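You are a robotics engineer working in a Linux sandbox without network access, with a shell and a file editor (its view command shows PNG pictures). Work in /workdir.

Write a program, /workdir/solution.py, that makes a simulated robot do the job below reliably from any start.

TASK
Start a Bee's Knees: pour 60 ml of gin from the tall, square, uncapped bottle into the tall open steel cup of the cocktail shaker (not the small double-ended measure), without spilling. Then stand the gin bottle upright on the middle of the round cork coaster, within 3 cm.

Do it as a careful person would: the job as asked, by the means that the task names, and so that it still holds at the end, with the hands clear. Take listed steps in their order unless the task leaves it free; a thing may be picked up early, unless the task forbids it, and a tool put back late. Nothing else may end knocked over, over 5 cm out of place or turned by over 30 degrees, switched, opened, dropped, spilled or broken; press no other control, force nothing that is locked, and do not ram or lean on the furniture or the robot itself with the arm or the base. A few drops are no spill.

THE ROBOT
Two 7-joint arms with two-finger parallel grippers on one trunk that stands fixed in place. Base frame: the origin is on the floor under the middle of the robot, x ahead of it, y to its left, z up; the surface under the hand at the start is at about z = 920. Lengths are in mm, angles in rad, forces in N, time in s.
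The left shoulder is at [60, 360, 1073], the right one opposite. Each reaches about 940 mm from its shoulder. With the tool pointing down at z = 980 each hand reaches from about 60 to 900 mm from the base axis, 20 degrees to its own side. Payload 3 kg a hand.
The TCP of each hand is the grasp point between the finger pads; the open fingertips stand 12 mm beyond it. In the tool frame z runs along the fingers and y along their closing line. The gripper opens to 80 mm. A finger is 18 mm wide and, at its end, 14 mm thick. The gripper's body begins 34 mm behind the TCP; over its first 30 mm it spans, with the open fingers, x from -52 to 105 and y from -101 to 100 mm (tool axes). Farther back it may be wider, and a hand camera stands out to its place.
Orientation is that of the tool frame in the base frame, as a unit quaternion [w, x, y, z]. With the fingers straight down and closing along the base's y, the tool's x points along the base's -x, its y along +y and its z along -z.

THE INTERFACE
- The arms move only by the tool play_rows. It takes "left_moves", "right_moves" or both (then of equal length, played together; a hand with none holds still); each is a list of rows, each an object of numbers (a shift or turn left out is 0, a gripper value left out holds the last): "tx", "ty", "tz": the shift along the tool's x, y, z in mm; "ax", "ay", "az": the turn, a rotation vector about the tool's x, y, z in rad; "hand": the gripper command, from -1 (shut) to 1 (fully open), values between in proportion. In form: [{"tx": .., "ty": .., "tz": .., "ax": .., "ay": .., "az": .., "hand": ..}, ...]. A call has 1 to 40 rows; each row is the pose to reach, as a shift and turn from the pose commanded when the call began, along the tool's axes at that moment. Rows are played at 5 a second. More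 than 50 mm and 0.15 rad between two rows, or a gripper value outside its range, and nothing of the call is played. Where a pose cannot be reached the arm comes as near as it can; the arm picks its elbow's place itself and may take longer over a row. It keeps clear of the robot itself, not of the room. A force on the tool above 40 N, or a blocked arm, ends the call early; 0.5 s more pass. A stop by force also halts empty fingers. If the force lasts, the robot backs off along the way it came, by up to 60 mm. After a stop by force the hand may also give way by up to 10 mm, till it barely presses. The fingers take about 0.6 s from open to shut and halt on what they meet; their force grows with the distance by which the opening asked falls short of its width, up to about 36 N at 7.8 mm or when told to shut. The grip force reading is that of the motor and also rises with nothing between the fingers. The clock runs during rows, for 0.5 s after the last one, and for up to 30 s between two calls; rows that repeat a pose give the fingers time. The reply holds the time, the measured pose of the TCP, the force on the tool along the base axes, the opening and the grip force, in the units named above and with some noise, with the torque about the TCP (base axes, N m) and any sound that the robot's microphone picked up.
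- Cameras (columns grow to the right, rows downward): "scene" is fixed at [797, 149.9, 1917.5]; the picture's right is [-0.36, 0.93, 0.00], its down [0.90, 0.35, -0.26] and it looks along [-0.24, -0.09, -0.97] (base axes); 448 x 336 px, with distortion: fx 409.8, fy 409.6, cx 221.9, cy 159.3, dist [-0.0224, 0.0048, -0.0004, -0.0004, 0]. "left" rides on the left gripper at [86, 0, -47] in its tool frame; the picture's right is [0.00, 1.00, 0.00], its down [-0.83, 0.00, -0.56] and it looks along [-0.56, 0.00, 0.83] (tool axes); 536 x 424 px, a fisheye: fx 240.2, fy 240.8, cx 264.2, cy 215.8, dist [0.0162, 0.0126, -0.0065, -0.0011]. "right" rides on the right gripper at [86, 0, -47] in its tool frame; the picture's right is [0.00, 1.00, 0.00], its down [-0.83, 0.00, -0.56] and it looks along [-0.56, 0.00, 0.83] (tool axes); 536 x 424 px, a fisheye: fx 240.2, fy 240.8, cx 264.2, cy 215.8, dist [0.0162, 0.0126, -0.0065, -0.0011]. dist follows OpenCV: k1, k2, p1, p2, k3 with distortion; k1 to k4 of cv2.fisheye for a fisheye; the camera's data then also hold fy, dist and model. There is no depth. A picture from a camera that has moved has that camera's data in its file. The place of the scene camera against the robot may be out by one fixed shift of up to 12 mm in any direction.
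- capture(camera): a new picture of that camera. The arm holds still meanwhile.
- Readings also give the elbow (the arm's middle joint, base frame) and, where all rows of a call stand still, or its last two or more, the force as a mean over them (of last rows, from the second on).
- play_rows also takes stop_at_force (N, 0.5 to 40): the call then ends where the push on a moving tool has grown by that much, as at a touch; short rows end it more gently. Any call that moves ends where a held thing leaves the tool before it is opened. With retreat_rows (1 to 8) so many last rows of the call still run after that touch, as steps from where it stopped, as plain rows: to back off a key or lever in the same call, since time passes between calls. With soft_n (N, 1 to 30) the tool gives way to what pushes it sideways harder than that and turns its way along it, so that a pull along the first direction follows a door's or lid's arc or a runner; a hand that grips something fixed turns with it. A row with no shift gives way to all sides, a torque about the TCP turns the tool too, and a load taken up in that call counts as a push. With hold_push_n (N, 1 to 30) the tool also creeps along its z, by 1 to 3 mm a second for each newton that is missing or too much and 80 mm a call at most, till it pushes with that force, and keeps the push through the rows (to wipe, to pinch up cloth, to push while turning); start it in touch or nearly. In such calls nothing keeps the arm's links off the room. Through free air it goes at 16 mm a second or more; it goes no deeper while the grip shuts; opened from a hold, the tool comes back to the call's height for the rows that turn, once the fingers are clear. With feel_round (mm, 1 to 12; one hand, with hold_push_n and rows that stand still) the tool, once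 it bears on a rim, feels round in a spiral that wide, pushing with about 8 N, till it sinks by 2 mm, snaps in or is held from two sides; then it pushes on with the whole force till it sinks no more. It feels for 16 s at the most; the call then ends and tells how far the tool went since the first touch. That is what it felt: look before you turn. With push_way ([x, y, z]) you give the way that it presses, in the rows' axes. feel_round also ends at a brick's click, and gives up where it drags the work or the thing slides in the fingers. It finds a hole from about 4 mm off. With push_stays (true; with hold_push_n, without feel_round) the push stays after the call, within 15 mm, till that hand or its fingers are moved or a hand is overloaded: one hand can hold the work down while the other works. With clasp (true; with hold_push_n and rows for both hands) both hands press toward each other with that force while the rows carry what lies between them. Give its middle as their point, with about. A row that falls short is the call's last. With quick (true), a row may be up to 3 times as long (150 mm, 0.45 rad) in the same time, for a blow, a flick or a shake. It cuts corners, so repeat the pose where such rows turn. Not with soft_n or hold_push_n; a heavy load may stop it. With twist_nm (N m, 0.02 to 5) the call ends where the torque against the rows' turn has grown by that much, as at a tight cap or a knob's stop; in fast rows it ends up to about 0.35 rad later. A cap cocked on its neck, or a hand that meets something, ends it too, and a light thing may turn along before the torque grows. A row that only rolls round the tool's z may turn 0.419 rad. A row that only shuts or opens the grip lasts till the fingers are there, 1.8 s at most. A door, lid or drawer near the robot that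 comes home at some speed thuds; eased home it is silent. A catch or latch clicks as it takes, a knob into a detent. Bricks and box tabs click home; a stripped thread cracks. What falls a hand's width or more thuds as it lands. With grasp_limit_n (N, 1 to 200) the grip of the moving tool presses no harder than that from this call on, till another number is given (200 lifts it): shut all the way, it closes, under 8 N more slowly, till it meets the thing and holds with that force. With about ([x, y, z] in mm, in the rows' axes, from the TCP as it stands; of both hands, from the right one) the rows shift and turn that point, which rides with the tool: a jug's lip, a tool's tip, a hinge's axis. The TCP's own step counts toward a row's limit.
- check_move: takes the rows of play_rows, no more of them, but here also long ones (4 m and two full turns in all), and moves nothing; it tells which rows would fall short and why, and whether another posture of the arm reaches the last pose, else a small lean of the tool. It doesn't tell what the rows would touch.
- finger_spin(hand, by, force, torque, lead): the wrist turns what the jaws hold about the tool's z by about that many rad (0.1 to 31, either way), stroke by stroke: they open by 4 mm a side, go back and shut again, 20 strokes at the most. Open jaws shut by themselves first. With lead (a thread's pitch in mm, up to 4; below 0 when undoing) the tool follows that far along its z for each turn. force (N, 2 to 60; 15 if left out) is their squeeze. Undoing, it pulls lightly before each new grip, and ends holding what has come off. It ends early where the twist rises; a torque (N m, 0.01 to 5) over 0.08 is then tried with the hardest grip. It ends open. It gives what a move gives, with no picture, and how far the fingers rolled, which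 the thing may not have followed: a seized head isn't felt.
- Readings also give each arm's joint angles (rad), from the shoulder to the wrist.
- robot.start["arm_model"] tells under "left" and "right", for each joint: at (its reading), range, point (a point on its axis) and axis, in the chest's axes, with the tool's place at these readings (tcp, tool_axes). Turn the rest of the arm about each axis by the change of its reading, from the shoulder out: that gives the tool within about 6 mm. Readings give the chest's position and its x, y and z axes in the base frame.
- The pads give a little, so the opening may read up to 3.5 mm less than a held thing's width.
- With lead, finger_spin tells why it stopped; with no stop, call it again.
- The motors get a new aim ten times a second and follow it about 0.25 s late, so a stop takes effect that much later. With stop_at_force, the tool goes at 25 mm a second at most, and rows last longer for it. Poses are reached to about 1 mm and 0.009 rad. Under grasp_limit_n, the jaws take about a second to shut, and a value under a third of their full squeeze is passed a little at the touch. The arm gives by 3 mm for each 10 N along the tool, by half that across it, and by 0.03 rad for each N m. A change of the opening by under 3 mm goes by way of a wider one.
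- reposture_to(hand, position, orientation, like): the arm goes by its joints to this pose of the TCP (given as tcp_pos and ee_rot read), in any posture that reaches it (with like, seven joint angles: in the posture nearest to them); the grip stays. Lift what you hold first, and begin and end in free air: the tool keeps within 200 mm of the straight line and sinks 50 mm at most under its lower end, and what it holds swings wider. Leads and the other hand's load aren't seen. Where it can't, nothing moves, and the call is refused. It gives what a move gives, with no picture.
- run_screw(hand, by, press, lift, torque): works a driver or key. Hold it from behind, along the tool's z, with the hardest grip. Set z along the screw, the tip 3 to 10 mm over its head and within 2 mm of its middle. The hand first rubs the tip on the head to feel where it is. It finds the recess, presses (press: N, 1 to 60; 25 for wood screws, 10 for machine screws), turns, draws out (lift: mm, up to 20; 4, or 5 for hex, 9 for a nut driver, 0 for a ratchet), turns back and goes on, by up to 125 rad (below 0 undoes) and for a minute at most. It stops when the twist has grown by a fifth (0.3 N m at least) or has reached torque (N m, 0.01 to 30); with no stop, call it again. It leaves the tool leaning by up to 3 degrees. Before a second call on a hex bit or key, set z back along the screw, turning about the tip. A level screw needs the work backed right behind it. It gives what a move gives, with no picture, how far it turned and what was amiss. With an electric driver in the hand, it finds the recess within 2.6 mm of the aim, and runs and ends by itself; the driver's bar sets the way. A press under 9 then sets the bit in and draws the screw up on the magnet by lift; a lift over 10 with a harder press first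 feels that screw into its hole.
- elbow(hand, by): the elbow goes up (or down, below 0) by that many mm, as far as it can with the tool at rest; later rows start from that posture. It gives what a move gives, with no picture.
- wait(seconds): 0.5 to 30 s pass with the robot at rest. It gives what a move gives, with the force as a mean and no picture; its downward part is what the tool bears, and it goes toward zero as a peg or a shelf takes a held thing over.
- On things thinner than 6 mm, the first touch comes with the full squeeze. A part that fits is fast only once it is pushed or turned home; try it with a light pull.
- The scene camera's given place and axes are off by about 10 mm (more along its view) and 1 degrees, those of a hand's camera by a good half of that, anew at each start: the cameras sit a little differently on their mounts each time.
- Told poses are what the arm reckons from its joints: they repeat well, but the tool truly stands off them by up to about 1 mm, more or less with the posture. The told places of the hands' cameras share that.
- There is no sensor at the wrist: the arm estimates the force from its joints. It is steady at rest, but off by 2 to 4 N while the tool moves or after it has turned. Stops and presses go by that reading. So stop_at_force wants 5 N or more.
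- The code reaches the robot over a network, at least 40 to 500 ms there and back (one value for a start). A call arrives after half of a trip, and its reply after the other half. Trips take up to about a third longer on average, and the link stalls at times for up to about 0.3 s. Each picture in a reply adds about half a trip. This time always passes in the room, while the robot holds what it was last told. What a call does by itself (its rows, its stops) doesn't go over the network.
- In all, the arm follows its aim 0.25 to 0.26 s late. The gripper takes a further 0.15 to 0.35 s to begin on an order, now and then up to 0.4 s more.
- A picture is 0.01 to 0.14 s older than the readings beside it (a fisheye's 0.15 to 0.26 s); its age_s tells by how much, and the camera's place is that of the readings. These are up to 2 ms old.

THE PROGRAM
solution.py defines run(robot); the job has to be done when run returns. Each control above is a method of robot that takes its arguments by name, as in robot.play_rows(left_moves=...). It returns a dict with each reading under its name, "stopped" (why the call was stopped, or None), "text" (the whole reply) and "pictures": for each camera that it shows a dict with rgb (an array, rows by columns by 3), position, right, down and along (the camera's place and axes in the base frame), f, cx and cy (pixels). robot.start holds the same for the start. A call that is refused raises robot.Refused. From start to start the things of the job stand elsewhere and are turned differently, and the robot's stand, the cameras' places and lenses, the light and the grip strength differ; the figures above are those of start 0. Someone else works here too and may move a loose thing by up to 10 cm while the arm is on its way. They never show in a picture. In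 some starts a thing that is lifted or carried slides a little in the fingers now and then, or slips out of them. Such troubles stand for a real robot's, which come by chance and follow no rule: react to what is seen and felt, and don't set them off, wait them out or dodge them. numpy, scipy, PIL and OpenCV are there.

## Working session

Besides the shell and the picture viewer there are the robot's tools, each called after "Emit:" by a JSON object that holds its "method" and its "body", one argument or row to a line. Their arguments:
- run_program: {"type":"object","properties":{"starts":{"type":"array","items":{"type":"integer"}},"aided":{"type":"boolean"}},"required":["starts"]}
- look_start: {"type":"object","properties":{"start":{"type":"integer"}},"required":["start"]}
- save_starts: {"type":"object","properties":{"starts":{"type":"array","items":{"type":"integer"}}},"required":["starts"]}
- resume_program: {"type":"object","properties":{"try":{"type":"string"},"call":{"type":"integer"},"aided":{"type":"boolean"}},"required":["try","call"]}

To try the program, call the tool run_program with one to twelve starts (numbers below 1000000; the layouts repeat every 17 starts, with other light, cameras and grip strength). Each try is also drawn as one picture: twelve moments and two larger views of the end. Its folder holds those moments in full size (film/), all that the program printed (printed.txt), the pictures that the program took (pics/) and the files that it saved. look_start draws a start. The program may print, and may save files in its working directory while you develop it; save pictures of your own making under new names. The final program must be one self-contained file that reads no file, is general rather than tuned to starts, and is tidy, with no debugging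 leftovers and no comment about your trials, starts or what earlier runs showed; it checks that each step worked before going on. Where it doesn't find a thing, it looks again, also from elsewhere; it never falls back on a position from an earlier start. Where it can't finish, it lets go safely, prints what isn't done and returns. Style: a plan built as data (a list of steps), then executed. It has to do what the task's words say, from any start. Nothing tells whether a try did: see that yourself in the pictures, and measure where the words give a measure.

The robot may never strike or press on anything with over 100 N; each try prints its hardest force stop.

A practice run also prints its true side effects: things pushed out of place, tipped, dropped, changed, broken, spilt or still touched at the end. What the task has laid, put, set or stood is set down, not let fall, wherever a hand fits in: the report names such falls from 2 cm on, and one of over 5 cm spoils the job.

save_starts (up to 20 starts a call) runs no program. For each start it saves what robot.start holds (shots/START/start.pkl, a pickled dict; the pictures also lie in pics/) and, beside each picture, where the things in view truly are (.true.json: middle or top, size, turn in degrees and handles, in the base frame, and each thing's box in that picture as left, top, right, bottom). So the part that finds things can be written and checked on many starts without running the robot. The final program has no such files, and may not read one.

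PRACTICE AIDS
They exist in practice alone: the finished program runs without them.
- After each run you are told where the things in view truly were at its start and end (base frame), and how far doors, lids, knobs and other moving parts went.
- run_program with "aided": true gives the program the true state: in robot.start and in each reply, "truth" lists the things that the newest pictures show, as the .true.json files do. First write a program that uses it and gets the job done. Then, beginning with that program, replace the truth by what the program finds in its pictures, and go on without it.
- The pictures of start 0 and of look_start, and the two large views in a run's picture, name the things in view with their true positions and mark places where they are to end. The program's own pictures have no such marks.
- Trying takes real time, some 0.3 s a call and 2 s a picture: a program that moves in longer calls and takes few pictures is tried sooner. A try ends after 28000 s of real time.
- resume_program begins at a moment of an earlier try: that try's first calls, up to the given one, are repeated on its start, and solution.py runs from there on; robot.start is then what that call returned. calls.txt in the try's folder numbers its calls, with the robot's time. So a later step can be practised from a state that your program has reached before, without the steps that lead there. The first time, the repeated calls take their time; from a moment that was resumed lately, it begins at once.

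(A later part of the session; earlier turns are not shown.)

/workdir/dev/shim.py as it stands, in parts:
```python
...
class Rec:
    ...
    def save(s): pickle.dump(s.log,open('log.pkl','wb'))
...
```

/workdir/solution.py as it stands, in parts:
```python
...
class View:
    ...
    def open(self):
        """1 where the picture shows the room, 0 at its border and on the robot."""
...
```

```bash
cd /workdir; grep -n "def approach" -A50 solution.py; cd runs/027_start820015/pics; cat 185_right.json; echo; python -c "
from PIL import Image
ims=[Image.open(f) for f in ['184_left.png','185_right.png','186_scene.png']]
W=sum(i.width for i in ims);H=max(i.height for i in ims)
o=Image.new('RGB',(W,H));x=0
for i in ims:o.paste(i,(x,0));x+=i.width
o.save('/tmp/stop15.png')"
```

```text
1458:    def approach(self, station):
1459-        """Brings the open hand down in front of the bottle, looking at it on the way."""
1460-        self.travel(self.hand, station.hover)
1461-        views = self.see_bottle()
1462-        back, tool = self.hand.model.pose(station.back)
1463-        self.low = True
1464-        for tcps in np.array_split(arc(back, self.hand.tcp)[-2::-1], 2):
1465-            self.hand.move_along(tcps, tool, stop_at_force=10)
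1466-            views += self.see_bottle([self.hand.name])
1467-        self.bar.bottle = refine_bottle(self.bar.views + views, self.bar.bottle, self.bar.floor)
1468-
1469-    def grasp(self, heading):
1470-        """Shuts the fingers on the bottle's body and lifts it a little, till it sits well."""
1471-        hand, tool = self.hand, level_tool(heading)
1472-        for _ in range(3):
1473-            tcp = over(self.bar.bottle, self.bar.floor + GRIP_HEIGHT) - GRIP_SHORT * way(heading)
1474-            hand.move(tcp, tool, step=4, stop_at_force=20)     # the pads may rub on the glass
1475-            hand.grip(-1)
1476-            hand.loaded, self.seat = True, np.array([-GRIP_HEIGHT, 0, GRIP_SHORT])
1477-            hand.move(tcp + 18 * UP, tool, step=4)
1478-            if self.see_seat(most_slide=7):
1479-                return
1480-            self.set_down(self.bar.floor)
1481-        raise Trouble("the bottle does not sit well in the fingers")
1482-
1483-    def touch_down(self, floor):
1484-        """Lowers the held bottle till it touches what is under it."""
1485-        hand, touched_at = self.hand, np.inf
1486-        for _ in range(6):
1487-            clearance = self.foot_height - floor
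1488-            drop, step = (clearance - 14, 5) if clearance > 25 else (max(clearance, 0) + 6, 2)
1489-            if hand.slide(hand.tcp - drop * UP, level_tool(hand.heading), step, stop_at_force=6):
1490-                if touched_at - self.foot_height < 1.5:
1491-                    break
1492-                touched_at = self.foot_height
1493-        if np.isinf(touched_at):
1494-            raise Trouble("nothing is felt under the bottle")
1495-        self.bar.bottle = np.r_[(hand.tcp + hand.tool @ self.foot)[:2], hand.heading]
1496-
1497-    def set_down(self, floor):
1498-        self.touch_down(floor)
1499-        self.hand.grip(1)
1500-        self.hand.loaded = False
1501-        self.hand.slide(self.hand.tcp - 10 * way(self.hand.heading), step=5)
1502-
1503-    def rise(self, lift, on_the_way=None):
1504-        """Raises the hand to this much over the height at which it grips."""
1505-        hand = self.hand
1506-        tool, rise = hand.tool, COUNTER_Z + GRIP_HEIGHT + lift - hand.tcp[2]
1507-        if rise > 10:
1508-            tcps = arc(hand.tcp, hand.model.raised(hand.tcp, tool, rise))[1:]
{"position": [504.1, -187.4, 1375.6], "right": [-0.9663, 0.2574, -0.0008], "down": [0.1455, 0.544, -0.8264], "along": [-0.2122, -0.7986, -0.5631], "f": 240.2, "cx": 264.2, "cy": 215.8, "fy": 240.8, "dist": [0.0162, 0.0126, -0.0065, -0.0011], "model": "fisheye", "age_s": 0.16}
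```

View /tmp/stop15.png

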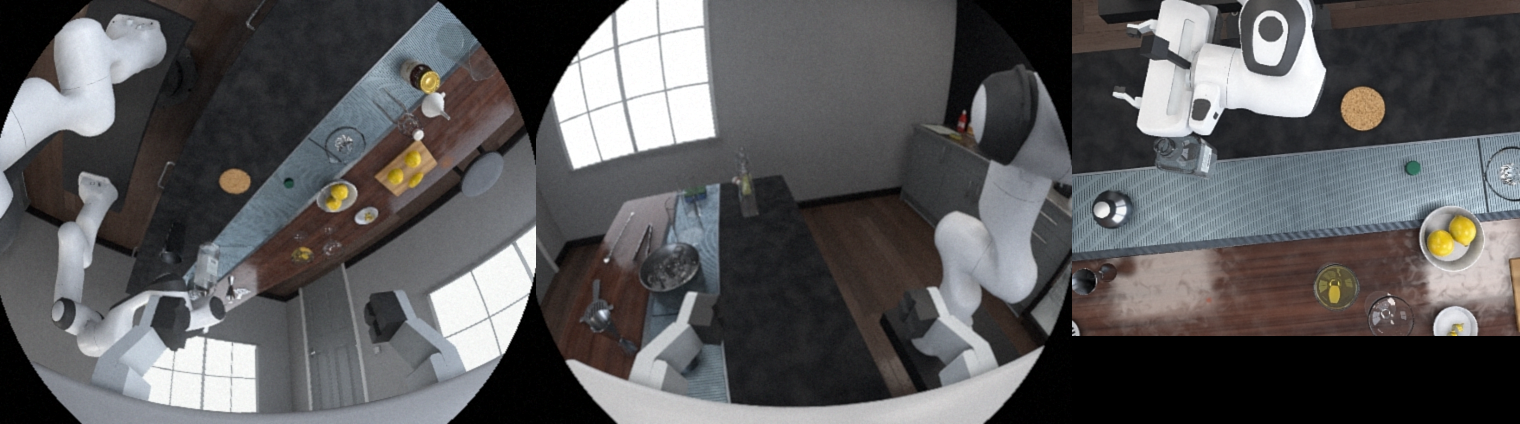

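```bash
cd /workdir; ls dev dev/src; cat dev/final.sh; cat dev/build.sh 2>/dev/null; grep -n "^def \|^class \|    def " solution.py
```

```text
dev:
a.txt
b.txt
base.py
cache_008_start35.pkl
cache_009_start34.pkl
cache_009_start36.pkl
cache_009_start37.pkl
cache_009_start38.pkl
cache_009_start39.pkl
cache_009_start40.pkl
cache_009_start41.pkl
cache_009_start42.pkl
cache_009_start43.pkl
cache_009_start44.pkl
cache_009_start45.pkl
cache_009_start46.pkl
cache_017_start102.pkl
cache_017_start104.pkl
cache_017_start110.pkl
cache_017_start112.pkl
cache_017_start114.pkl
cache_017_start66.pkl
cache_019_start171.pkl
cache_019_start173.pkl
cache_019_start174.pkl
cache_019_start175.pkl
cache_019_start176.pkl
cache_019_start177.pkl
cache_019_start179.pkl
cache_019_start181.pkl
cache_019_start183.pkl
cache_019_start184.pkl
cache_019_start186.pkl
cache_020_start1020.pkl
cache_020_start1022.pkl
cache_020_start1023.pkl
cache_020_start1024.pkl
cache_020_start1025.pkl
cache_020_start1027.pkl
cache_020_start1028.pkl
cache_020_start1029.pkl
cache_020_start1030.pkl
cache_020_start1032.pkl
cache_020_start1035.pkl
cache_020_start1036.pkl
cache_021_start1020.pkl
cache_021_start1022.pkl
cache_021_start1023.pkl
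cache_021_start51001.pkl
cache_021_start51006.pkl
cache_021_start51008.pkl
cache_021_start51010.pkl
cache_021_start51011.pkl
cache_021_start51012.pkl
cache_021_start51013.pkl
cache_021_start51014.pkl
cache_021_start51016.pkl
cache_022_start300001.pkl
cache_022_start300002.pkl
cache_022_start300003.pkl
cache_022_start300004.pkl
cache_022_start300005.pkl
cache_022_start300006.pkl
cache_022_start300007.pkl
cache_022_start300008.pkl
cache_022_start300009.pkl
cache_022_start300010.pkl
cache_022_start300011.pkl
cache_022_start300012.pkl
cache_023_start300003.pkl
cache_023_start300008.pkl
dbg.py
e1.py
e2.py
e3.py
e4.py
e5.py
e6.py
e7.py
e8.py
env.py
final.sh
final_022.py
final_027.py
flow.pkl
fp1.py
fp2.py
fp3.py
ft.py
ft2.py
ft3.py
ft4.py
ft5.py
gp.py
inhand.py
lg.py
lg2.py
lv.pkl
m1.txt
m2.txt
m_bottle.txt
m_coaster.txt
m_cup.txt
mem.py
mk.sh
mm.sh
mock.out
mock.py
mont.py
of1.py
of10.py
of11.py
of2.py
of3.py
of4.py
of5.py
of6.py
of7.py
of8.py
of9.py
old
p1.py
p10.py
p11.py
p12.py
p13.py
p14.py
p15.py
p2.py
p3.py
p4.py
p5.py
p6.py
p7.py
p8.py
p9.py
pr.py
pr2.py
pr3.py
prof.pkl
prof2.pkl
q10.py
q11.py
q9.py
reads_017.pkl
reads_019.pkl
reads_020.pkl
reads_021.pkl
reads_022.pkl
reads_023.pkl
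rings.pkl
rings2.pkl
shift.py
shim.py
sim.py
sl.py
sl2.py
src_015
src_016
src_021
src_022
src_027
st1.py
stress.txt
t1.py
t10.py
t11.py
t12.py
t13.py
t14.py
t15.py
t16.py
t17.py
t18.py
t19.py
t2.py
t20.py
t21.py
t22.py
t23.py
t24.py
t25.py
t26.py
t27.py
t28.py
t29.py
t3.py
t30.py
t31.py
t32.py
t33.py
t34.py
t35.py
t36.py
t37.py
t4.py
t5.py
t6.py
t7.py
t8.py
t9.py
tq.py
trip.py
u1.py
u2.py
u3.py
vis.py
wrap.py
#!/bin/sh
cd /workdir; cat src/*.py | grep -v '# DEV$' > solution.py
python - <<'P'
import ast,re,collections
s=open('/workdir/solution.py').read(); t=ast.parse(s)
for i,l in enumerate(s.splitlines(),1):
    if len(l)>100 or l!=l.rstrip(): print('LONG',i,l)
    if 'print(' in l: print('print',i,l.strip()[:70])
words=collections.Counter(re.findall(r'[A-Za-z_]\w*',s))
for n in ast.walk(t):
    if isinstance(n,(ast.FunctionDef,ast.ClassDef)) and words[n.name]<2 and not n.name.startswith('__') : print('unused',n.name)
    if isinstance(n,ast.Name) and isinstance(n.ctx,ast.Store) and words[n.id]<2: print('unused',n.id)
    if isinstance(n,ast.alias) and words[n.asname or n.name]<2: print('unused import',n.name)
    if isinstance(n,ast.FunctionDef):
        st={m.id for m in ast.walk(n) if isinstance(m,ast.Name) and isinstance(m.ctx,ast.Store)}|{a.arg for a in n.args.args}
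        ld={m.id for m in ast.walk(n) if isinstance(m,ast.Name) and isinstance(m.ctx,ast.Load)}
        if st-ld-{'_','self'}: print('unused local',n.name,st-ld-{'_'})
print(len(s.splitlines()),'lines')
P
41:class Trouble(Exception):
47:def turn(rotvec):
51:def rotvec_of(matrix):
55:def way(heading):
61:def level_tool(heading):
68:def over(xy, height):
73:def norm(vectors):
99:def axis_turns(axis, angles):
106:class ArmModel:
109:    def __init__(self, model, chest):
122:    def forward(self, q):
135:    def pose(self, q):
139:    def _converge(self, q, residual, rounds):
157:    def solve(self, q, tcps, tools, rounds=12):
159:        def residual(tcp, tool, live):
164:    def hold_upright(self, q, heights):
166:        def residual(tcp, tool, live):
172:    def balls(self, q, loaded):
181:    def raised(self, tcps, tools, rise):
188:    def joint_room(self, q):
200:def post_gaps(middles, radii, posts):
210:def ball_gaps(middles, radii, other_middles, other_radii):
216:class Stations:
228:    def only(cls, q):
232:    def __getitem__(self, index):
235:    def __len__(self):
239:class Planner:
242:    def __init__(self, arm, other_balls, clutter, cup=None):
248:    def gap(self, q, loaded, posts=(), arm_posts=(), pouring=False):
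252:        def part(start, stop):
268:    def _postures(self, tcps, tools, tries):
280:    def _cost(self, q, **gap_arguments):
287:    def _slide(self, q, shifts, spin=0.0, **gap_arguments):
299:    def _lift(self, q, rise, **gap_arguments):
305:    def _withdraw(self, q, headings, xy, rise):
313:    def _rank(**fields):
318:    def stands(self, xy, floor, headings=ALL_HEADINGS):
328:    def pours(self, can_stand):
345:    def spins(self, xy, floor, spin):
357:    def wrist_roll(self):
361:    def carry(self, start, goal):
370:    def chain(self, legs):
395:    def travel(self, start, goal, posts):
401:        def line(a, b):
404:        def free(a, b):
436:def lineage(node):
442:def bottle_posts(xy):
446:def pour_place(cup, heading, roll, grip_height, mouth_ahead):
465:def blur(image, sigma):
469:def lookup(image, pixels):
478:def lattice(*values):
483:def climb(score, start, steps, halvings):
497:def counter_grid(step, height=0.0, area=WORK_AREA):
502:def edge_field(tones):
512:class View:
515:    def __init__(self, camera, picture, mount=AS_TOLD, in_the_way=(), fingers_in_the_way=True):
523:    def rgb(self):
527:    def tones(self):
530:    def remount(self, mount):
536:    def project(self, points):
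552:    def rays(self, pixels):
565:    def open(self):
586:    def sees(self, points):
589:    def edges(self, sigma):
596:    def support(self, points, tangents, sigma):
605:def counter_matches(views):
640:def lone_peak(fit):
656:def finger_middle(views):
665:    def in_camera(points):
668:    def tone(points, shifts, depth):
672:    def contrast(shifts, depth=0.7):
685:def calibrate(views):
699:    def spots(mounts):
706:    def misfit(scaled):
731:def section(heights, angles, inset=0.0):
743:class Glass:
746:    def __init__(self, heights):
753:    def outline(self, eye, foot, axes):
771:def level_edges(views, grid):
785:def consensus(supports, seen):
792:def ring_support(views, rings):
801:def ring_filter(radius, step):
810:def find_rings(views):
830:class Kind:
837:    def lines(self, eye, places):
850:    def support(self, views, places, sigma=0.8):
855:    def fit(self, views, place):
859:    def search(self, views, place):
867:    def is_at(self, views, place):
872:    def candidates(self, views, rings):
877:    def post(self, place):
891:def bottle_support(views, poses, floor, sigma):
910:def fit_bottle(views, xy, floor):
917:def surface_support(views, poses, floor, sigma):
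931:def refine_bottle(views, pose, floor):
933:    def support(poses):
943:def bottle_candidates(views):
961:def warmth(views, place):
969:class Bar:
972:    def __init__(self, views, bare_spots):
1003:    def floor(self):
1008:    def off_coaster(self):
1011:    def can_stand(self, xy):
1024:def tool_of(view):
1030:def seat_support(view, seats, sigma):
1044:def find_seat(view, last):
1054:def level_support(views, seat, levels):
1067:def find_level(views, seat, low, high):
1076:    def profile(sigma, order=0):
1096:def arc(low, high):
1102:class Link:
1105:    def __init__(self, robot):
1109:    def call(self, control, **arguments):
1117:    def picture(self, camera):
1121:class Hand:
1124:    def __init__(self, link, name):
1130:    def reading(self, key):
1134:    def q(self):
1138:    def tcp(self):
1142:    def tool(self):
1146:    def heading(self):
1149:    def balls(self):
1152:    def row(self, tcp, tool):
1156:    def play(self, rows, **options):
1160:    def slide(self, tcp, tool=None, step=25.0, **options):
1168:    def move(self, tcp, tool=None, **options):
1172:    def move_along(self, tcps, tool, **options):
1173:        def onward(**options):
1179:    def reach(self, tcp, onward, options):
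1189:    def check_arrival(self, tcp, stopped):
1193:    def take_posture(self, q, halvings=2):
1208:    def follow(self, path):
1222:    def grip(self, command):
1225:    def rest(self, seconds):
1233:class Gauge:
1240:    def __init__(self):
1247:    def done(self):
1250:    def likely_levels(self):
1255:    def _past_onset(self, amount, rows):
1259:    def next_portion(self):
1269:    def note(self, level):
1297:class Job:
1300:    def __init__(self, robot):
1313:    def view(self, camera):
1320:    def glance(self, cameras=CAMERAS):
1324:    def close_view(self):
1330:    def look_round(self, hand):
1340:    def see_bottle(self, cameras=CAMERAS):
1351:    def has_moved(self, kind):
1363:    def see_seat(self, most_slide=0.0, view=None):
1374:    def slid(self):
1378:    def foot(self):
1384:    def foot_height(self):
1389:    def other(self, hand):
1392:    def planner(self, hand):
1397:    def legs_ahead(self, planner):
1402:    def grips(self, headings):
1413:    def next_station(self):
1424:    def resting_station(self):
1447:    def travel(self, hand, goal):
1458:    def approach(self, station):
1469:    def grasp(self, heading):
1483:    def touch_down(self, floor):
1497:    def set_down(self, floor):
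1503:    def rise(self, lift, on_the_way=None):
1514:    def check_hold(self):
1518:    def carry_onward(self, kind):
1530:    def carry_over(self, station):
1536:    def sink(self, station, clearance):
1543:    def withdraw(self):
1554:    def go_to_cup(self):
1559:    def roll_to(self, station, degrees, upright=None):
1564:    def read_level(self, station):
1591:    def has_slid(self, station, view, seat_error):
1600:    def tip(self, station):
1620:    def let_go(self):
1632:    def carry_aside(self):
1640:    def survey(self):
1653:    def spin_bottle(self):
1679:    def take_bottle(self):
1691:    def pour(self):
1706:    def change_grip(self):
1715:    def stand_on_coaster(self):
1726:    def inspect(self):
1746:def execute(plan, job):
1759:def run(robot):ls: cannot access 'dev/src': No such file or directory
```

```bash
cd /workdir; sed -n 1,462p solution.py
```

```text
"""Pour 60 ml of gin into the shaker's cup, then stand the bottle on the coaster.

The hand cameras survey the bar and are calibrated on the way. One hand takes the square
bottle from the side and pours in portions by rolling its wrist. After each portion the
bottle is stood up and the amount is read from the fall of the level in it.
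Lengths are in mm, angles in rad, volumes in ml, and places in the base frame.
"""
import itertools
from dataclasses import dataclass
from functools import partial

import cv2
import numpy as np
from scipy import fft, interpolate, ndimage, optimize
from scipy.spatial.transform import Rotation

COUNTER_Z = 920.0
WANTED_ML = 60.0

BOTTLE_HEIGHT = 304.0
BOTTLE_HALF = 38.0
WALL = 3.3              # the glass's thickness
ML_PER_MM = 4.75        # of the level in the bottle
CUP_HEIGHT, CUP_RADIUS = 150.0, 42.5
COASTER_HEIGHT, COASTER_RADIUS = 6.0, 50.0

GRIP_HEIGHT = 140.0     # of the TCP over the bottle's foot
GRIP_SHORT = 9.0        # of the bottle's axis, so that the gripper's body stays off the glass
STAND_OFF = 65.0        # how far the hand backs away from its grip to be clear
HOVER_LIFT = 230.0      # how far it then rises to be clear of the bottle's top
CARRY_LIFT = 200.0      # of the bottle's foot over the counter
NECK_HEIGHT = 271.0     # where the bottle is taken to be turned
NECK_DIP = np.radians(25.0)
LIP_OVER_RIM = 38.0
POUR_TILT = np.radians(85.0)

UP = np.array([0.0, 0.0, 1.0])
RANDOM = np.random.default_rng(0)


class Trouble(Exception):
    """A step did not work."""


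# ---------------------------------------------------------------- geometry

def turn(rotvec):
    return Rotation.from_rotvec(rotvec).as_matrix()


def rotvec_of(matrix):
    return Rotation.from_matrix(matrix).as_rotvec()


def way(heading):
    """The level unit vector(s) of this heading."""
    heading = np.asarray(heading, float)
    return np.stack([np.cos(heading), np.sin(heading), np.zeros_like(heading)], -1)


def level_tool(heading):
    """Tool axes with the fingers level along this heading and the camera on top."""
    along = way(heading)
    up = np.broadcast_to(UP, along.shape)
    return np.stack([up, np.cross(along, up), along], -1)


def over(xy, height):
    """The point at this height over the counter."""
    return np.array([xy[0], xy[1], COUNTER_Z + height])


def norm(vectors):
    return np.linalg.norm(vectors, axis=-1)


# ---------------------------------------------------------------- the arm's model

# Balls that cover the links, as (link, x, y, z, radius) from the shoulder with all joints
# at zero; y counts toward the robot's middle.
LINK_BALLS = np.array([
    (2, 0, 0, 110, 62), (2, 0, 0, 200, 62), (3, 40, 40, 270, 58), (3, 82, 55, 316, 58),
    (4, 82, -55, 316, 58), (4, 25, -30, 375, 60), (5, 0, 0, 440, 60), (5, 0, 20, 500, 58),
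    (5, 0, 72, 570, 40), (5, 0, 85, 635, 42), (5, 0, 80, 700, 54), (6, 0, 5, 700, 50),
    (6, -88, 0, 660, 50), (6, -88, 0, 720, 48), (6, -88, 0, 780, 46)], float)
# Balls that cover the gripper with its camera, as (x, y, z, radius) in the tool frame.
HAND_BALLS = np.array([
    (-5, -68, -62, 42), (-5, 68, -62, 42), (-10, -22, -65, 43), (-10, 22, -65, 43),
    (86, 0, -52, 25), (55, 0, -110, 35), (0, -52, -8, 20), (0, 52, -8, 20)], float)
# Balls that cover the held bottle, likewise.
BOTTLE_BALLS = np.array(
    [(height - GRIP_HEIGHT, 0, GRIP_SHORT, radius)
     for height, radius in [(60, 46), (110, 46), (160, 46), (200, 42), (250, 18), (290, 15)]]
    + [(12 - GRIP_HEIGHT, y, GRIP_SHORT + z, 14) for y in (-26, 26) for z in (-26, 26)])
STRETCHED_ELBOW = 0.47
WRIST_BEHIND = 207.0


def axis_turns(axis, angles):
    """Rotation matrices about one unit axis, by many angles."""
    cross = np.cross(np.eye(3), axis)
    angles = angles[:, None, None]
    return np.eye(3) + np.sin(angles) * cross + (1 - np.cos(angles)) * (cross @ cross)


class ArmModel:
    """Kinematics and shape of one arm. Postures come as arrays of n by 7 angles."""

    def __init__(self, model, chest):
        self.points = np.array(model["point"]) + chest
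        self.axes = np.array(model["axis"]) / norm(model["axis"])[:, None]
        self.tcp = np.array(model["tcp"]) + chest
        self.tool = Rotation.from_matrix(np.array(model["tool_axes"]).T).as_matrix()
        tcp, tool, points, axes, _ = self.forward(-np.array([model["at"]]))
        self.tcp, self.tool, self.points, self.axes = tcp[0], tool[0], points[0], axes[0]
        self.low, self.high = np.array(model["range"]).T
        self.low[3] = STRETCHED_ELBOW
        self.shoulder = self.points[0]
        self.side = np.sign(self.shoulder[1])
        self.link_balls = self.shoulder + LINK_BALLS[:, 1:4] * [1, -self.side, 1]

    def forward(self, q):
        """The TCP, the tool's axes, the joints' points and axes, and the links' motions."""
        spin, shift = np.tile(np.eye(3), (len(q), 1, 1)), np.zeros((len(q), 3))
        points, axes, links = [], [], []
        for point, axis, angles in zip(self.points, self.axes, q.T):
            points.append(spin @ point + shift)
            axes.append(spin @ axis)
            spin = spin @ axis_turns(axis, angles)
            shift = points[-1] - spin @ point
            links.append((spin, shift))
        return (spin @ self.tcp + shift, spin @ self.tool,
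                np.stack(points, 1), np.stack(axes, 1), links)

    def pose(self, q):
        tcp, tool, *_ = self.forward(np.array([q]))
        return tcp[0], tool[0]

    def _converge(self, q, residual, rounds):
        """Damped least squares on residual(tcp, tool), which gives errors and their rows."""
        q = q.copy()
        live = np.arange(len(q))
        for _ in range(rounds):
            if not len(live):
                break
            tcp, tool, points, axes, _ = self.forward(q[live])
            error, rows = residual(tcp, tool, live)
            jacobian = np.concatenate([np.cross(axes, tcp[:, None] - points) / 300, axes], 2)
            off = norm(error) > 3e-4
            live, error, jacobian = live[off], error[off], jacobian[off][:, :, rows]
            gram = jacobian.transpose(0, 2, 1) @ jacobian + 1e-3 * np.eye(len(rows))
            step = (jacobian @ np.linalg.solve(gram, error[..., None]))[..., 0]
            step /= np.maximum(1, np.abs(step).max(1, initial=0) / 0.4)[:, None]
            q[live] = np.clip(q[live] + step, self.low + 0.03, self.high - 0.03)
        return q, ~np.isin(np.arange(len(q)), live)

    def solve(self, q, tcps, tools, rounds=12):
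        """The postures nearest to q that reach these poses, and which of them do."""
        def residual(tcp, tool, live):
            twist = rotvec_of(tools[live] @ tool.transpose(0, 2, 1))
            return np.hstack([(tcps[live] - tcp) / 300, twist]), [0, 1, 2, 3, 4, 5]
        return self._converge(q, residual, rounds)

    def hold_upright(self, q, heights):
        """The postures nearest to q with the camera on top and the TCP at these heights."""
        def residual(tcp, tool, live):
            lean = np.cross(tool[:, :, 0], UP)
            lean *= (np.arccos(np.clip(tool[:, 2, 0], -1, 1)) / (norm(lean) + 1e-9))[:, None]
            return np.column_stack([(heights[live] - tcp[:, 2]) / 300, lean[:, :2]]), [2, 3, 4]
        return self._converge(q, residual, 20)

    def balls(self, q, loaded):
        """Middles and radii of the balls that cover the arm, the hand and its load."""
        tcp, tool, _, _, links = self.forward(q)
        middles = [links[int(link) - 1][0] @ ball + links[int(link) - 1][1]
                   for link, ball in zip(LINK_BALLS[:, 0], self.link_balls)]
        riding = np.vstack([HAND_BALLS, BOTTLE_BALLS]) if loaded else HAND_BALLS
        middles += [tcp + tool @ ball[:3] for ball in riding]
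        return np.stack(middles, 1), np.r_[LINK_BALLS[:, 4], riding[:, 3]]

    def raised(self, tcps, tools, rise):
        """Where a lift ends, which curves toward the shoulder if the arm is stretched."""
        inward = (self.shoulder - tcps + WRIST_BEHIND * tools[..., 2]) * [1, 1, 0]
        height = tcps[..., 2] + rise + 88 - self.shoulder[2]
        reach = np.sqrt(np.maximum(660 ** 2 - height ** 2, 0))
        return tcps + rise * UP + inward * np.clip(1 - reach / norm(inward), 0, None)[..., None]

    def joint_room(self, q):
        return np.minimum(q - self.low, self.high - q).min(1)


# ---------------------------------------------------------------- planning

ALL_HEADINGS = np.radians(np.arange(-180, 180, 4))
MAST = (-160.0, 0.0, 40.0, 2000.0)
FIRST_WRIST_BALL, FIRST_HAND_BALL = 8, len(LINK_BALLS)
FIRST_BOTTLE_BALL = len(LINK_BALLS) + len(HAND_BALLS)


def post_gaps(middles, radii, posts):
    """The least gap of each posture's balls to upright posts (x, y, radius, top z)."""
    posts = np.reshape(posts, (-1, 4))
    aside = np.hypot(middles[..., 0, None] - posts[:, 0],
                     middles[..., 1, None] - posts[:, 1]) - posts[:, 2]
    above = middles[..., 2, None] - posts[:, 3]
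    gaps = np.hypot(np.maximum(aside, 0), np.maximum(above, 0)) - radii[:, None]
    return gaps.min((1, 2), initial=1e3)


def ball_gaps(middles, radii, other_middles, other_radii):
    gaps = norm(middles[:, :, None] - other_middles[:, None]) - other_radii
    return (gaps.min(2) - radii).min(1)


@dataclass
class Stations:
    """Ways to do one piece of work, each with the postures that belong to it."""
    heading: np.ndarray
    roll: np.ndarray        # the sense in which the wrist turns to pour
    can_rest: np.ndarray    # whether the bottle can be lowered onto the counter there
    at: np.ndarray
    lifted: np.ndarray      # with the bottle, over the place
    back: np.ndarray        # without it, backed off
    hover: np.ndarray       # over that
    cost: np.ndarray

    @classmethod
    def only(cls, q):
        """The one station at which the arm stands, with the bottle lifted."""
        return cls(*np.zeros((3, 1)), *[q[None]] * 4, np.zeros(1))

    def __getitem__(self, index):
        return Stations(**{name: value[index] for name, value in vars(self).items()})

    def __len__(self):
        return len(self.cost)


class Planner:
    """Plans one arm's postures among the things on the counter and the resting arm."""

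    def __init__(self, arm, other_balls, clutter, cup=None):
        self.arm, self.other, self.clutter, self.cup = arm, other_balls, list(clutter), cup
        self.cup_posts = [] if cup is None else [(*cup, CUP_RADIUS, COUNTER_Z + CUP_HEIGHT)]
        self.body = [MAST, (*arm.shoulder[:2] * [1, -1], 120.0, arm.shoulder[2] + 70)]
        self.column = (*arm.shoulder[:2], 105.0, arm.shoulder[2] + 60)

    def gap(self, q, loaded, posts=(), arm_posts=(), pouring=False):
        """Free room round each posture; arm_posts count for the links alone."""
        middles, radii = self.arm.balls(q, loaded)

        def part(start, stop):
            return middles[:, start:stop], radii[start:stop]

        things = np.minimum.reduce([
            post_gaps(middles, radii, self.clutter + list(posts)),
            post_gaps(*part(0, FIRST_HAND_BALL if pouring else None), self.cup_posts),
            post_gaps(*part(0, FIRST_HAND_BALL), arm_posts),
            (middles[..., 2] - radii)[:, :FIRST_BOTTLE_BALL].min(1) - COUNTER_Z - 40])
        robot = np.minimum.reduce([
            post_gaps(middles, radii, self.body),
            post_gaps(*part(FIRST_WRIST_BALL, None), self.column),
            ball_gaps(*part(FIRST_WRIST_BALL, FIRST_HAND_BALL), *part(0, 2)),
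            ball_gaps(*part(FIRST_HAND_BALL, None), *part(0, FIRST_WRIST_BALL)) - 25,
            ball_gaps(middles, radii, self.other[0][:, ::2], self.other[1][::2]) - 40])
        return np.minimum(things, 2 * robot + 10)

    def _postures(self, tcps, tools, tries):
        """Distinct postures that reach these poses, with the index of the pose of each."""
        wrists = norm(tcps - WRIST_BEHIND * tools[:, :, 2] - self.arm.shoulder)
        in_reach = np.flatnonzero(wrists < 810)
        index = np.repeat(in_reach, tries // max(len(in_reach), 3))
        seeds = RANDOM.uniform(self.arm.low, self.arm.high, (len(index), 7))
        q, good = self.arm.solve(seeds, tcps[index], tools[index], 45)
        q, index = q[good], index[good]
        _, first = np.unique(np.column_stack([index, np.round(q / 0.15)]), axis=0,
                             return_index=True)
        return q[first], index[first]

    def _cost(self, q, **gap_arguments):
        """How tight each posture is: 0 with room to spare, infinite with too little."""
        gap, room = self.gap(q, **gap_arguments), self.arm.joint_room(q)
        wrist_bend = np.abs(q[:, 5])
        cost = np.clip(1 - np.c_[gap / 45, room / 0.3, wrist_bend / 0.3], 0, None) ** 2 @ [8, 6, 6]
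        return np.where((gap > 6) & (room > 0.06), cost, np.inf)

    def _slide(self, q, shifts, spin=0.0, **gap_arguments):
        """Follows shifts of the tool and a spin about the vertical: last postures and cost."""
        tcps, tools, *_ = self.arm.forward(q)
        cost = self._cost(q, **gap_arguments)
        for count, shift in enumerate(shifts, 1):
            onward, good = self.arm.solve(q, tcps + shift,
                                          turn(UP * spin * count / len(shifts)) @ tools)
            good &= np.abs(onward - q).max(1) < 0.45
            q = onward
            cost = np.where(good, np.maximum(cost, self._cost(q, **gap_arguments)), np.inf)
        return q, cost

    def _lift(self, q, rise, **gap_arguments):
        tcps, tools, *_ = self.arm.forward(q)
        shift = self.arm.raised(tcps, tools, rise) - tcps
        return self._slide(q, [shift * [share ** 2, share ** 2, share]
                               for share in (0.2, 0.4, 0.6, 0.8, 1)], **gap_arguments)

    def _withdraw(self, q, headings, xy, rise):
        """Follows the empty hand back from the bottle and up: both postures and the cost."""
        back, cost = self._slide(q, [-share * STAND_OFF * way(headings) for share in (0.5, 1)],
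                                 loaded=False, arm_posts=bottle_posts(xy))
        hover, cost_up = self._lift(back, rise, loaded=False, arm_posts=bottle_posts(xy))
        return back, hover, np.maximum(cost, cost_up)

    @staticmethod
    def _rank(**fields):
        blank = np.zeros(len(fields["cost"]))
        stations = Stations(**{"roll": blank, "can_rest": blank, **fields})
        return stations[np.argsort(stations.cost)[:min(400, np.isfinite(stations.cost).sum())]]

    def stands(self, xy, floor, headings=ALL_HEADINGS):
        """Ways to take up, or set down, the bottle with its foot at this place and height."""
        tcps = over(xy, floor + GRIP_HEIGHT) - GRIP_SHORT * way(headings)
        q, index = self._postures(tcps, level_tool(headings), 1000)
        headings = headings[index]
        lifted, cost = self._lift(q, CARRY_LIFT - floor, loaded=True)
        back, hover, cost_back = self._withdraw(q, headings, xy, HOVER_LIFT)
        return self._rank(heading=headings, at=q, lifted=lifted, back=back, hover=hover,
                          cost=np.maximum(cost, cost_back))

    def pours(self, can_stand):
        """Ways to hold the bottle beside the cup so that a roll of the wrist pours into it."""
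        headings, rolls = lattice(ALL_HEADINGS, (-1, 1)).T
        tcps = np.array([pour_place(self.cup, heading, roll, GRIP_HEIGHT, GRIP_SHORT)
                         for heading, roll in zip(headings, rolls)])
        q, index = self._postures(tcps, level_tool(headings), 2000)
        lifted, cost = self._lift(q, COUNTER_Z + GRIP_HEIGHT + CARRY_LIFT - tcps[0, 2],
                                  loaded=True)
        for tilt in np.radians([25, 45, 65, 89]):
            rolled = q + np.outer(rolls[index] * tilt, self.wrist_roll())
            cost = np.maximum(cost, self._cost(rolled, loaded=True, pouring=True))
        _, cost_down = self._slide(q, [(COUNTER_Z + GRIP_HEIGHT - tcps[0, 2]) * UP], loaded=True)
        can_rest = np.array([can_stand(tcp[:2]) for tcp in tcps])[index] & np.isfinite(cost_down)
        return self._rank(heading=headings[index], roll=rolls[index], can_rest=can_rest, at=q,
                          lifted=lifted, back=q, hover=lifted,
                          cost=np.where(can_rest, np.maximum(cost, cost_down), cost + 7))

    def spins(self, xy, floor, spin):
        """Ways to take the bottle by its neck and spin it by this much where it stands."""
        tcps = np.tile(over(xy, floor + NECK_HEIGHT), (len(ALL_HEADINGS), 1))
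        q, index = self._postures(tcps, level_tool(ALL_HEADINGS) @ turn([0, -NECK_DIP, 0]), 600)
        headings = ALL_HEADINGS[index]
        rise = GRIP_HEIGHT + HOVER_LIFT - NECK_HEIGHT
        back, hover, cost_in = self._withdraw(q, headings, xy, rise)
        end, cost = self._slide(q, np.zeros((6, 3)), spin, loaded=False)
        *_, cost_out = self._withdraw(end, headings + spin, xy, rise)
        return self._rank(heading=headings, at=q, lifted=end, back=back, hover=hover,
                          cost=np.maximum.reduce([cost_in, cost, cost_out]))

    def wrist_roll(self):
        """The change of the joints that rolls the tool by one rad about its z."""
        return np.r_[np.zeros(6), np.sign(self.arm.axes[6] @ self.arm.tool[:, 2])]

    def carry(self, start, goal):
        """Postures from start to goal that keep the bottle upright and high, or None."""
        count = int(np.abs(goal - start).max() / 0.06) + 2
        heights = np.linspace(self.arm.pose(start)[0][2], self.arm.pose(goal)[0][2], count)
        path, good = self.arm.hold_upright(np.linspace(start, goal, count), heights)
        if not good.all() or np.abs(np.diff(path, axis=0)).max() > 0.25:
            return None
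        return path if self.gap(path, True).min() > 4 else None

    def chain(self, legs):
        """The cheapest stations, one of each leg, that carries can join, and their cost."""
        if not all(len(leg) for leg in legs):
            return None, np.inf
        links = [0.25 * norm(a.lifted[:, None] - b.lifted) ** 2 for a, b in zip(legs, legs[1:])]
        for _ in range(60):
            total, came_from = legs[0].cost, []
            for link, leg in zip(links, legs[1:]):
                came_from.append((total[:, None] + link).argmin(0))
                total = (total[:, None] + link).min(0) + leg.cost
            if not np.isfinite(total.min()):
                break
            picks = [total.argmin()]
            for earlier in reversed(came_from):
                picks.insert(0, earlier[picks[0]])
            chosen = [leg[pick] for leg, pick in zip(legs, picks)]
            broken = [k for k in range(len(links))
                      if self.carry(chosen[k].lifted, chosen[k + 1].lifted) is None]
            if not broken:
                return chosen, total.min()
            for k in broken:
                alike = [norm(legs[j].lifted - chosen[j].lifted) < 0.5 for j in (k, k + 1)]
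                links[k][np.ix_(*alike)] = np.inf
        return None, np.inf

    def travel(self, start, goal, posts):
        """Postures from start to goal for the empty hand, well off everything, or None."""
        ends = np.array([start, goal])
        end_gaps = self.gap(ends, False, posts)
        end_gaps -= 0.2 * np.abs(end_gaps) + 2

        def line(a, b):
            return np.linspace(a, b, int(np.abs(b - a).max() / 0.05) + 2)

        def free(a, b):
            path = line(a, b)
            from_ends = np.abs(path[:, None] - ends).max(2)
            wanted = np.minimum(45, (end_gaps + 30 * from_ends).min(1))
            return (self.gap(path, False, posts) >= wanted).all()

        trees = [[(start, None)], [(goal, None)]]
        corners = [start, goal] if free(start, goal) else None
        for attempt in range(1500):
            if corners:
                break
            grown, facing = trees[attempt % 2], trees[1 - attempt % 2]
            aim = RANDOM.uniform(self.arm.low + 0.1, self.arm.high - 0.1)
            near = min(grown, key=lambda node: norm(node[0] - aim))
            new = near[0] + (aim - near[0]) * min(1, 0.8 / norm(aim - near[0]))
            if not free(near[0], new):
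                continue
            grown.append((new, near))
            mate = min(facing, key=lambda node: norm(node[0] - new))
            if free(new, mate[0]):
                halves = [list(lineage(grown[-1])), list(lineage(mate))]
                corners = halves[attempt % 2][::-1] + halves[1 - attempt % 2]
        if not corners:
            return None
        route, here = [start], 0
        while here < len(corners) - 1:
            here = next(k for k in range(len(corners) - 1, here, -1)
                        if k == here + 1 or free(corners[here], corners[k]))
            route.append(corners[here])
        return np.vstack([line(a, b) for a, b in zip(route, route[1:])])


def lineage(node):
    while node:
        yield node[0]
        node = node[1]


def bottle_posts(xy):
    return [(xy[0], xy[1], 48.0, COUNTER_Z + 235), (xy[0], xy[1], 18.0, COUNTER_Z + BOTTLE_HEIGHT)]


def pour_place(cup, heading, roll, grip_height, mouth_ahead):
    """Where the TCP stands so that the tilted bottle's lip is over the cup."""
    tool = level_tool(heading) @ turn([0, 0, roll * POUR_TILT])
    lip = np.array([BOTTLE_HEIGHT - grip_height + 6, roll * 12.0, mouth_ahead])
    return over(cup, CUP_HEIGHT + LIP_OVER_RIM) - tool @ lip


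# ---------------------------------------------------------------- pictures

CAMERA_IN_TOOL = np.array([86.0, 0.0, -47.0])
CAMERA_AXES_IN_TOOL = np.array([[0, -0.827, -0.562], [1, 0, 0], [0, -0.562, 0.827]])
# The outline of an open finger's white side, which faces the camera, in the tool frame.
FINGER_OUTLINE = np.array([(9.5, 48.8, -4.5), (9.5, 48.8, 10), (9.5, 54, 10), (9.5, 54, -4.5),
                           (9.5, 66, -21.5), (9.5, 66, -28.5)])
AS_TOLD = np.zeros(6)
WORK_AREA = ((100.0, 1180.0), (-675.0, 675.0))
BOTTLE_AREA = ((180.0, 1100.0), (-520.0, 520.0))
```

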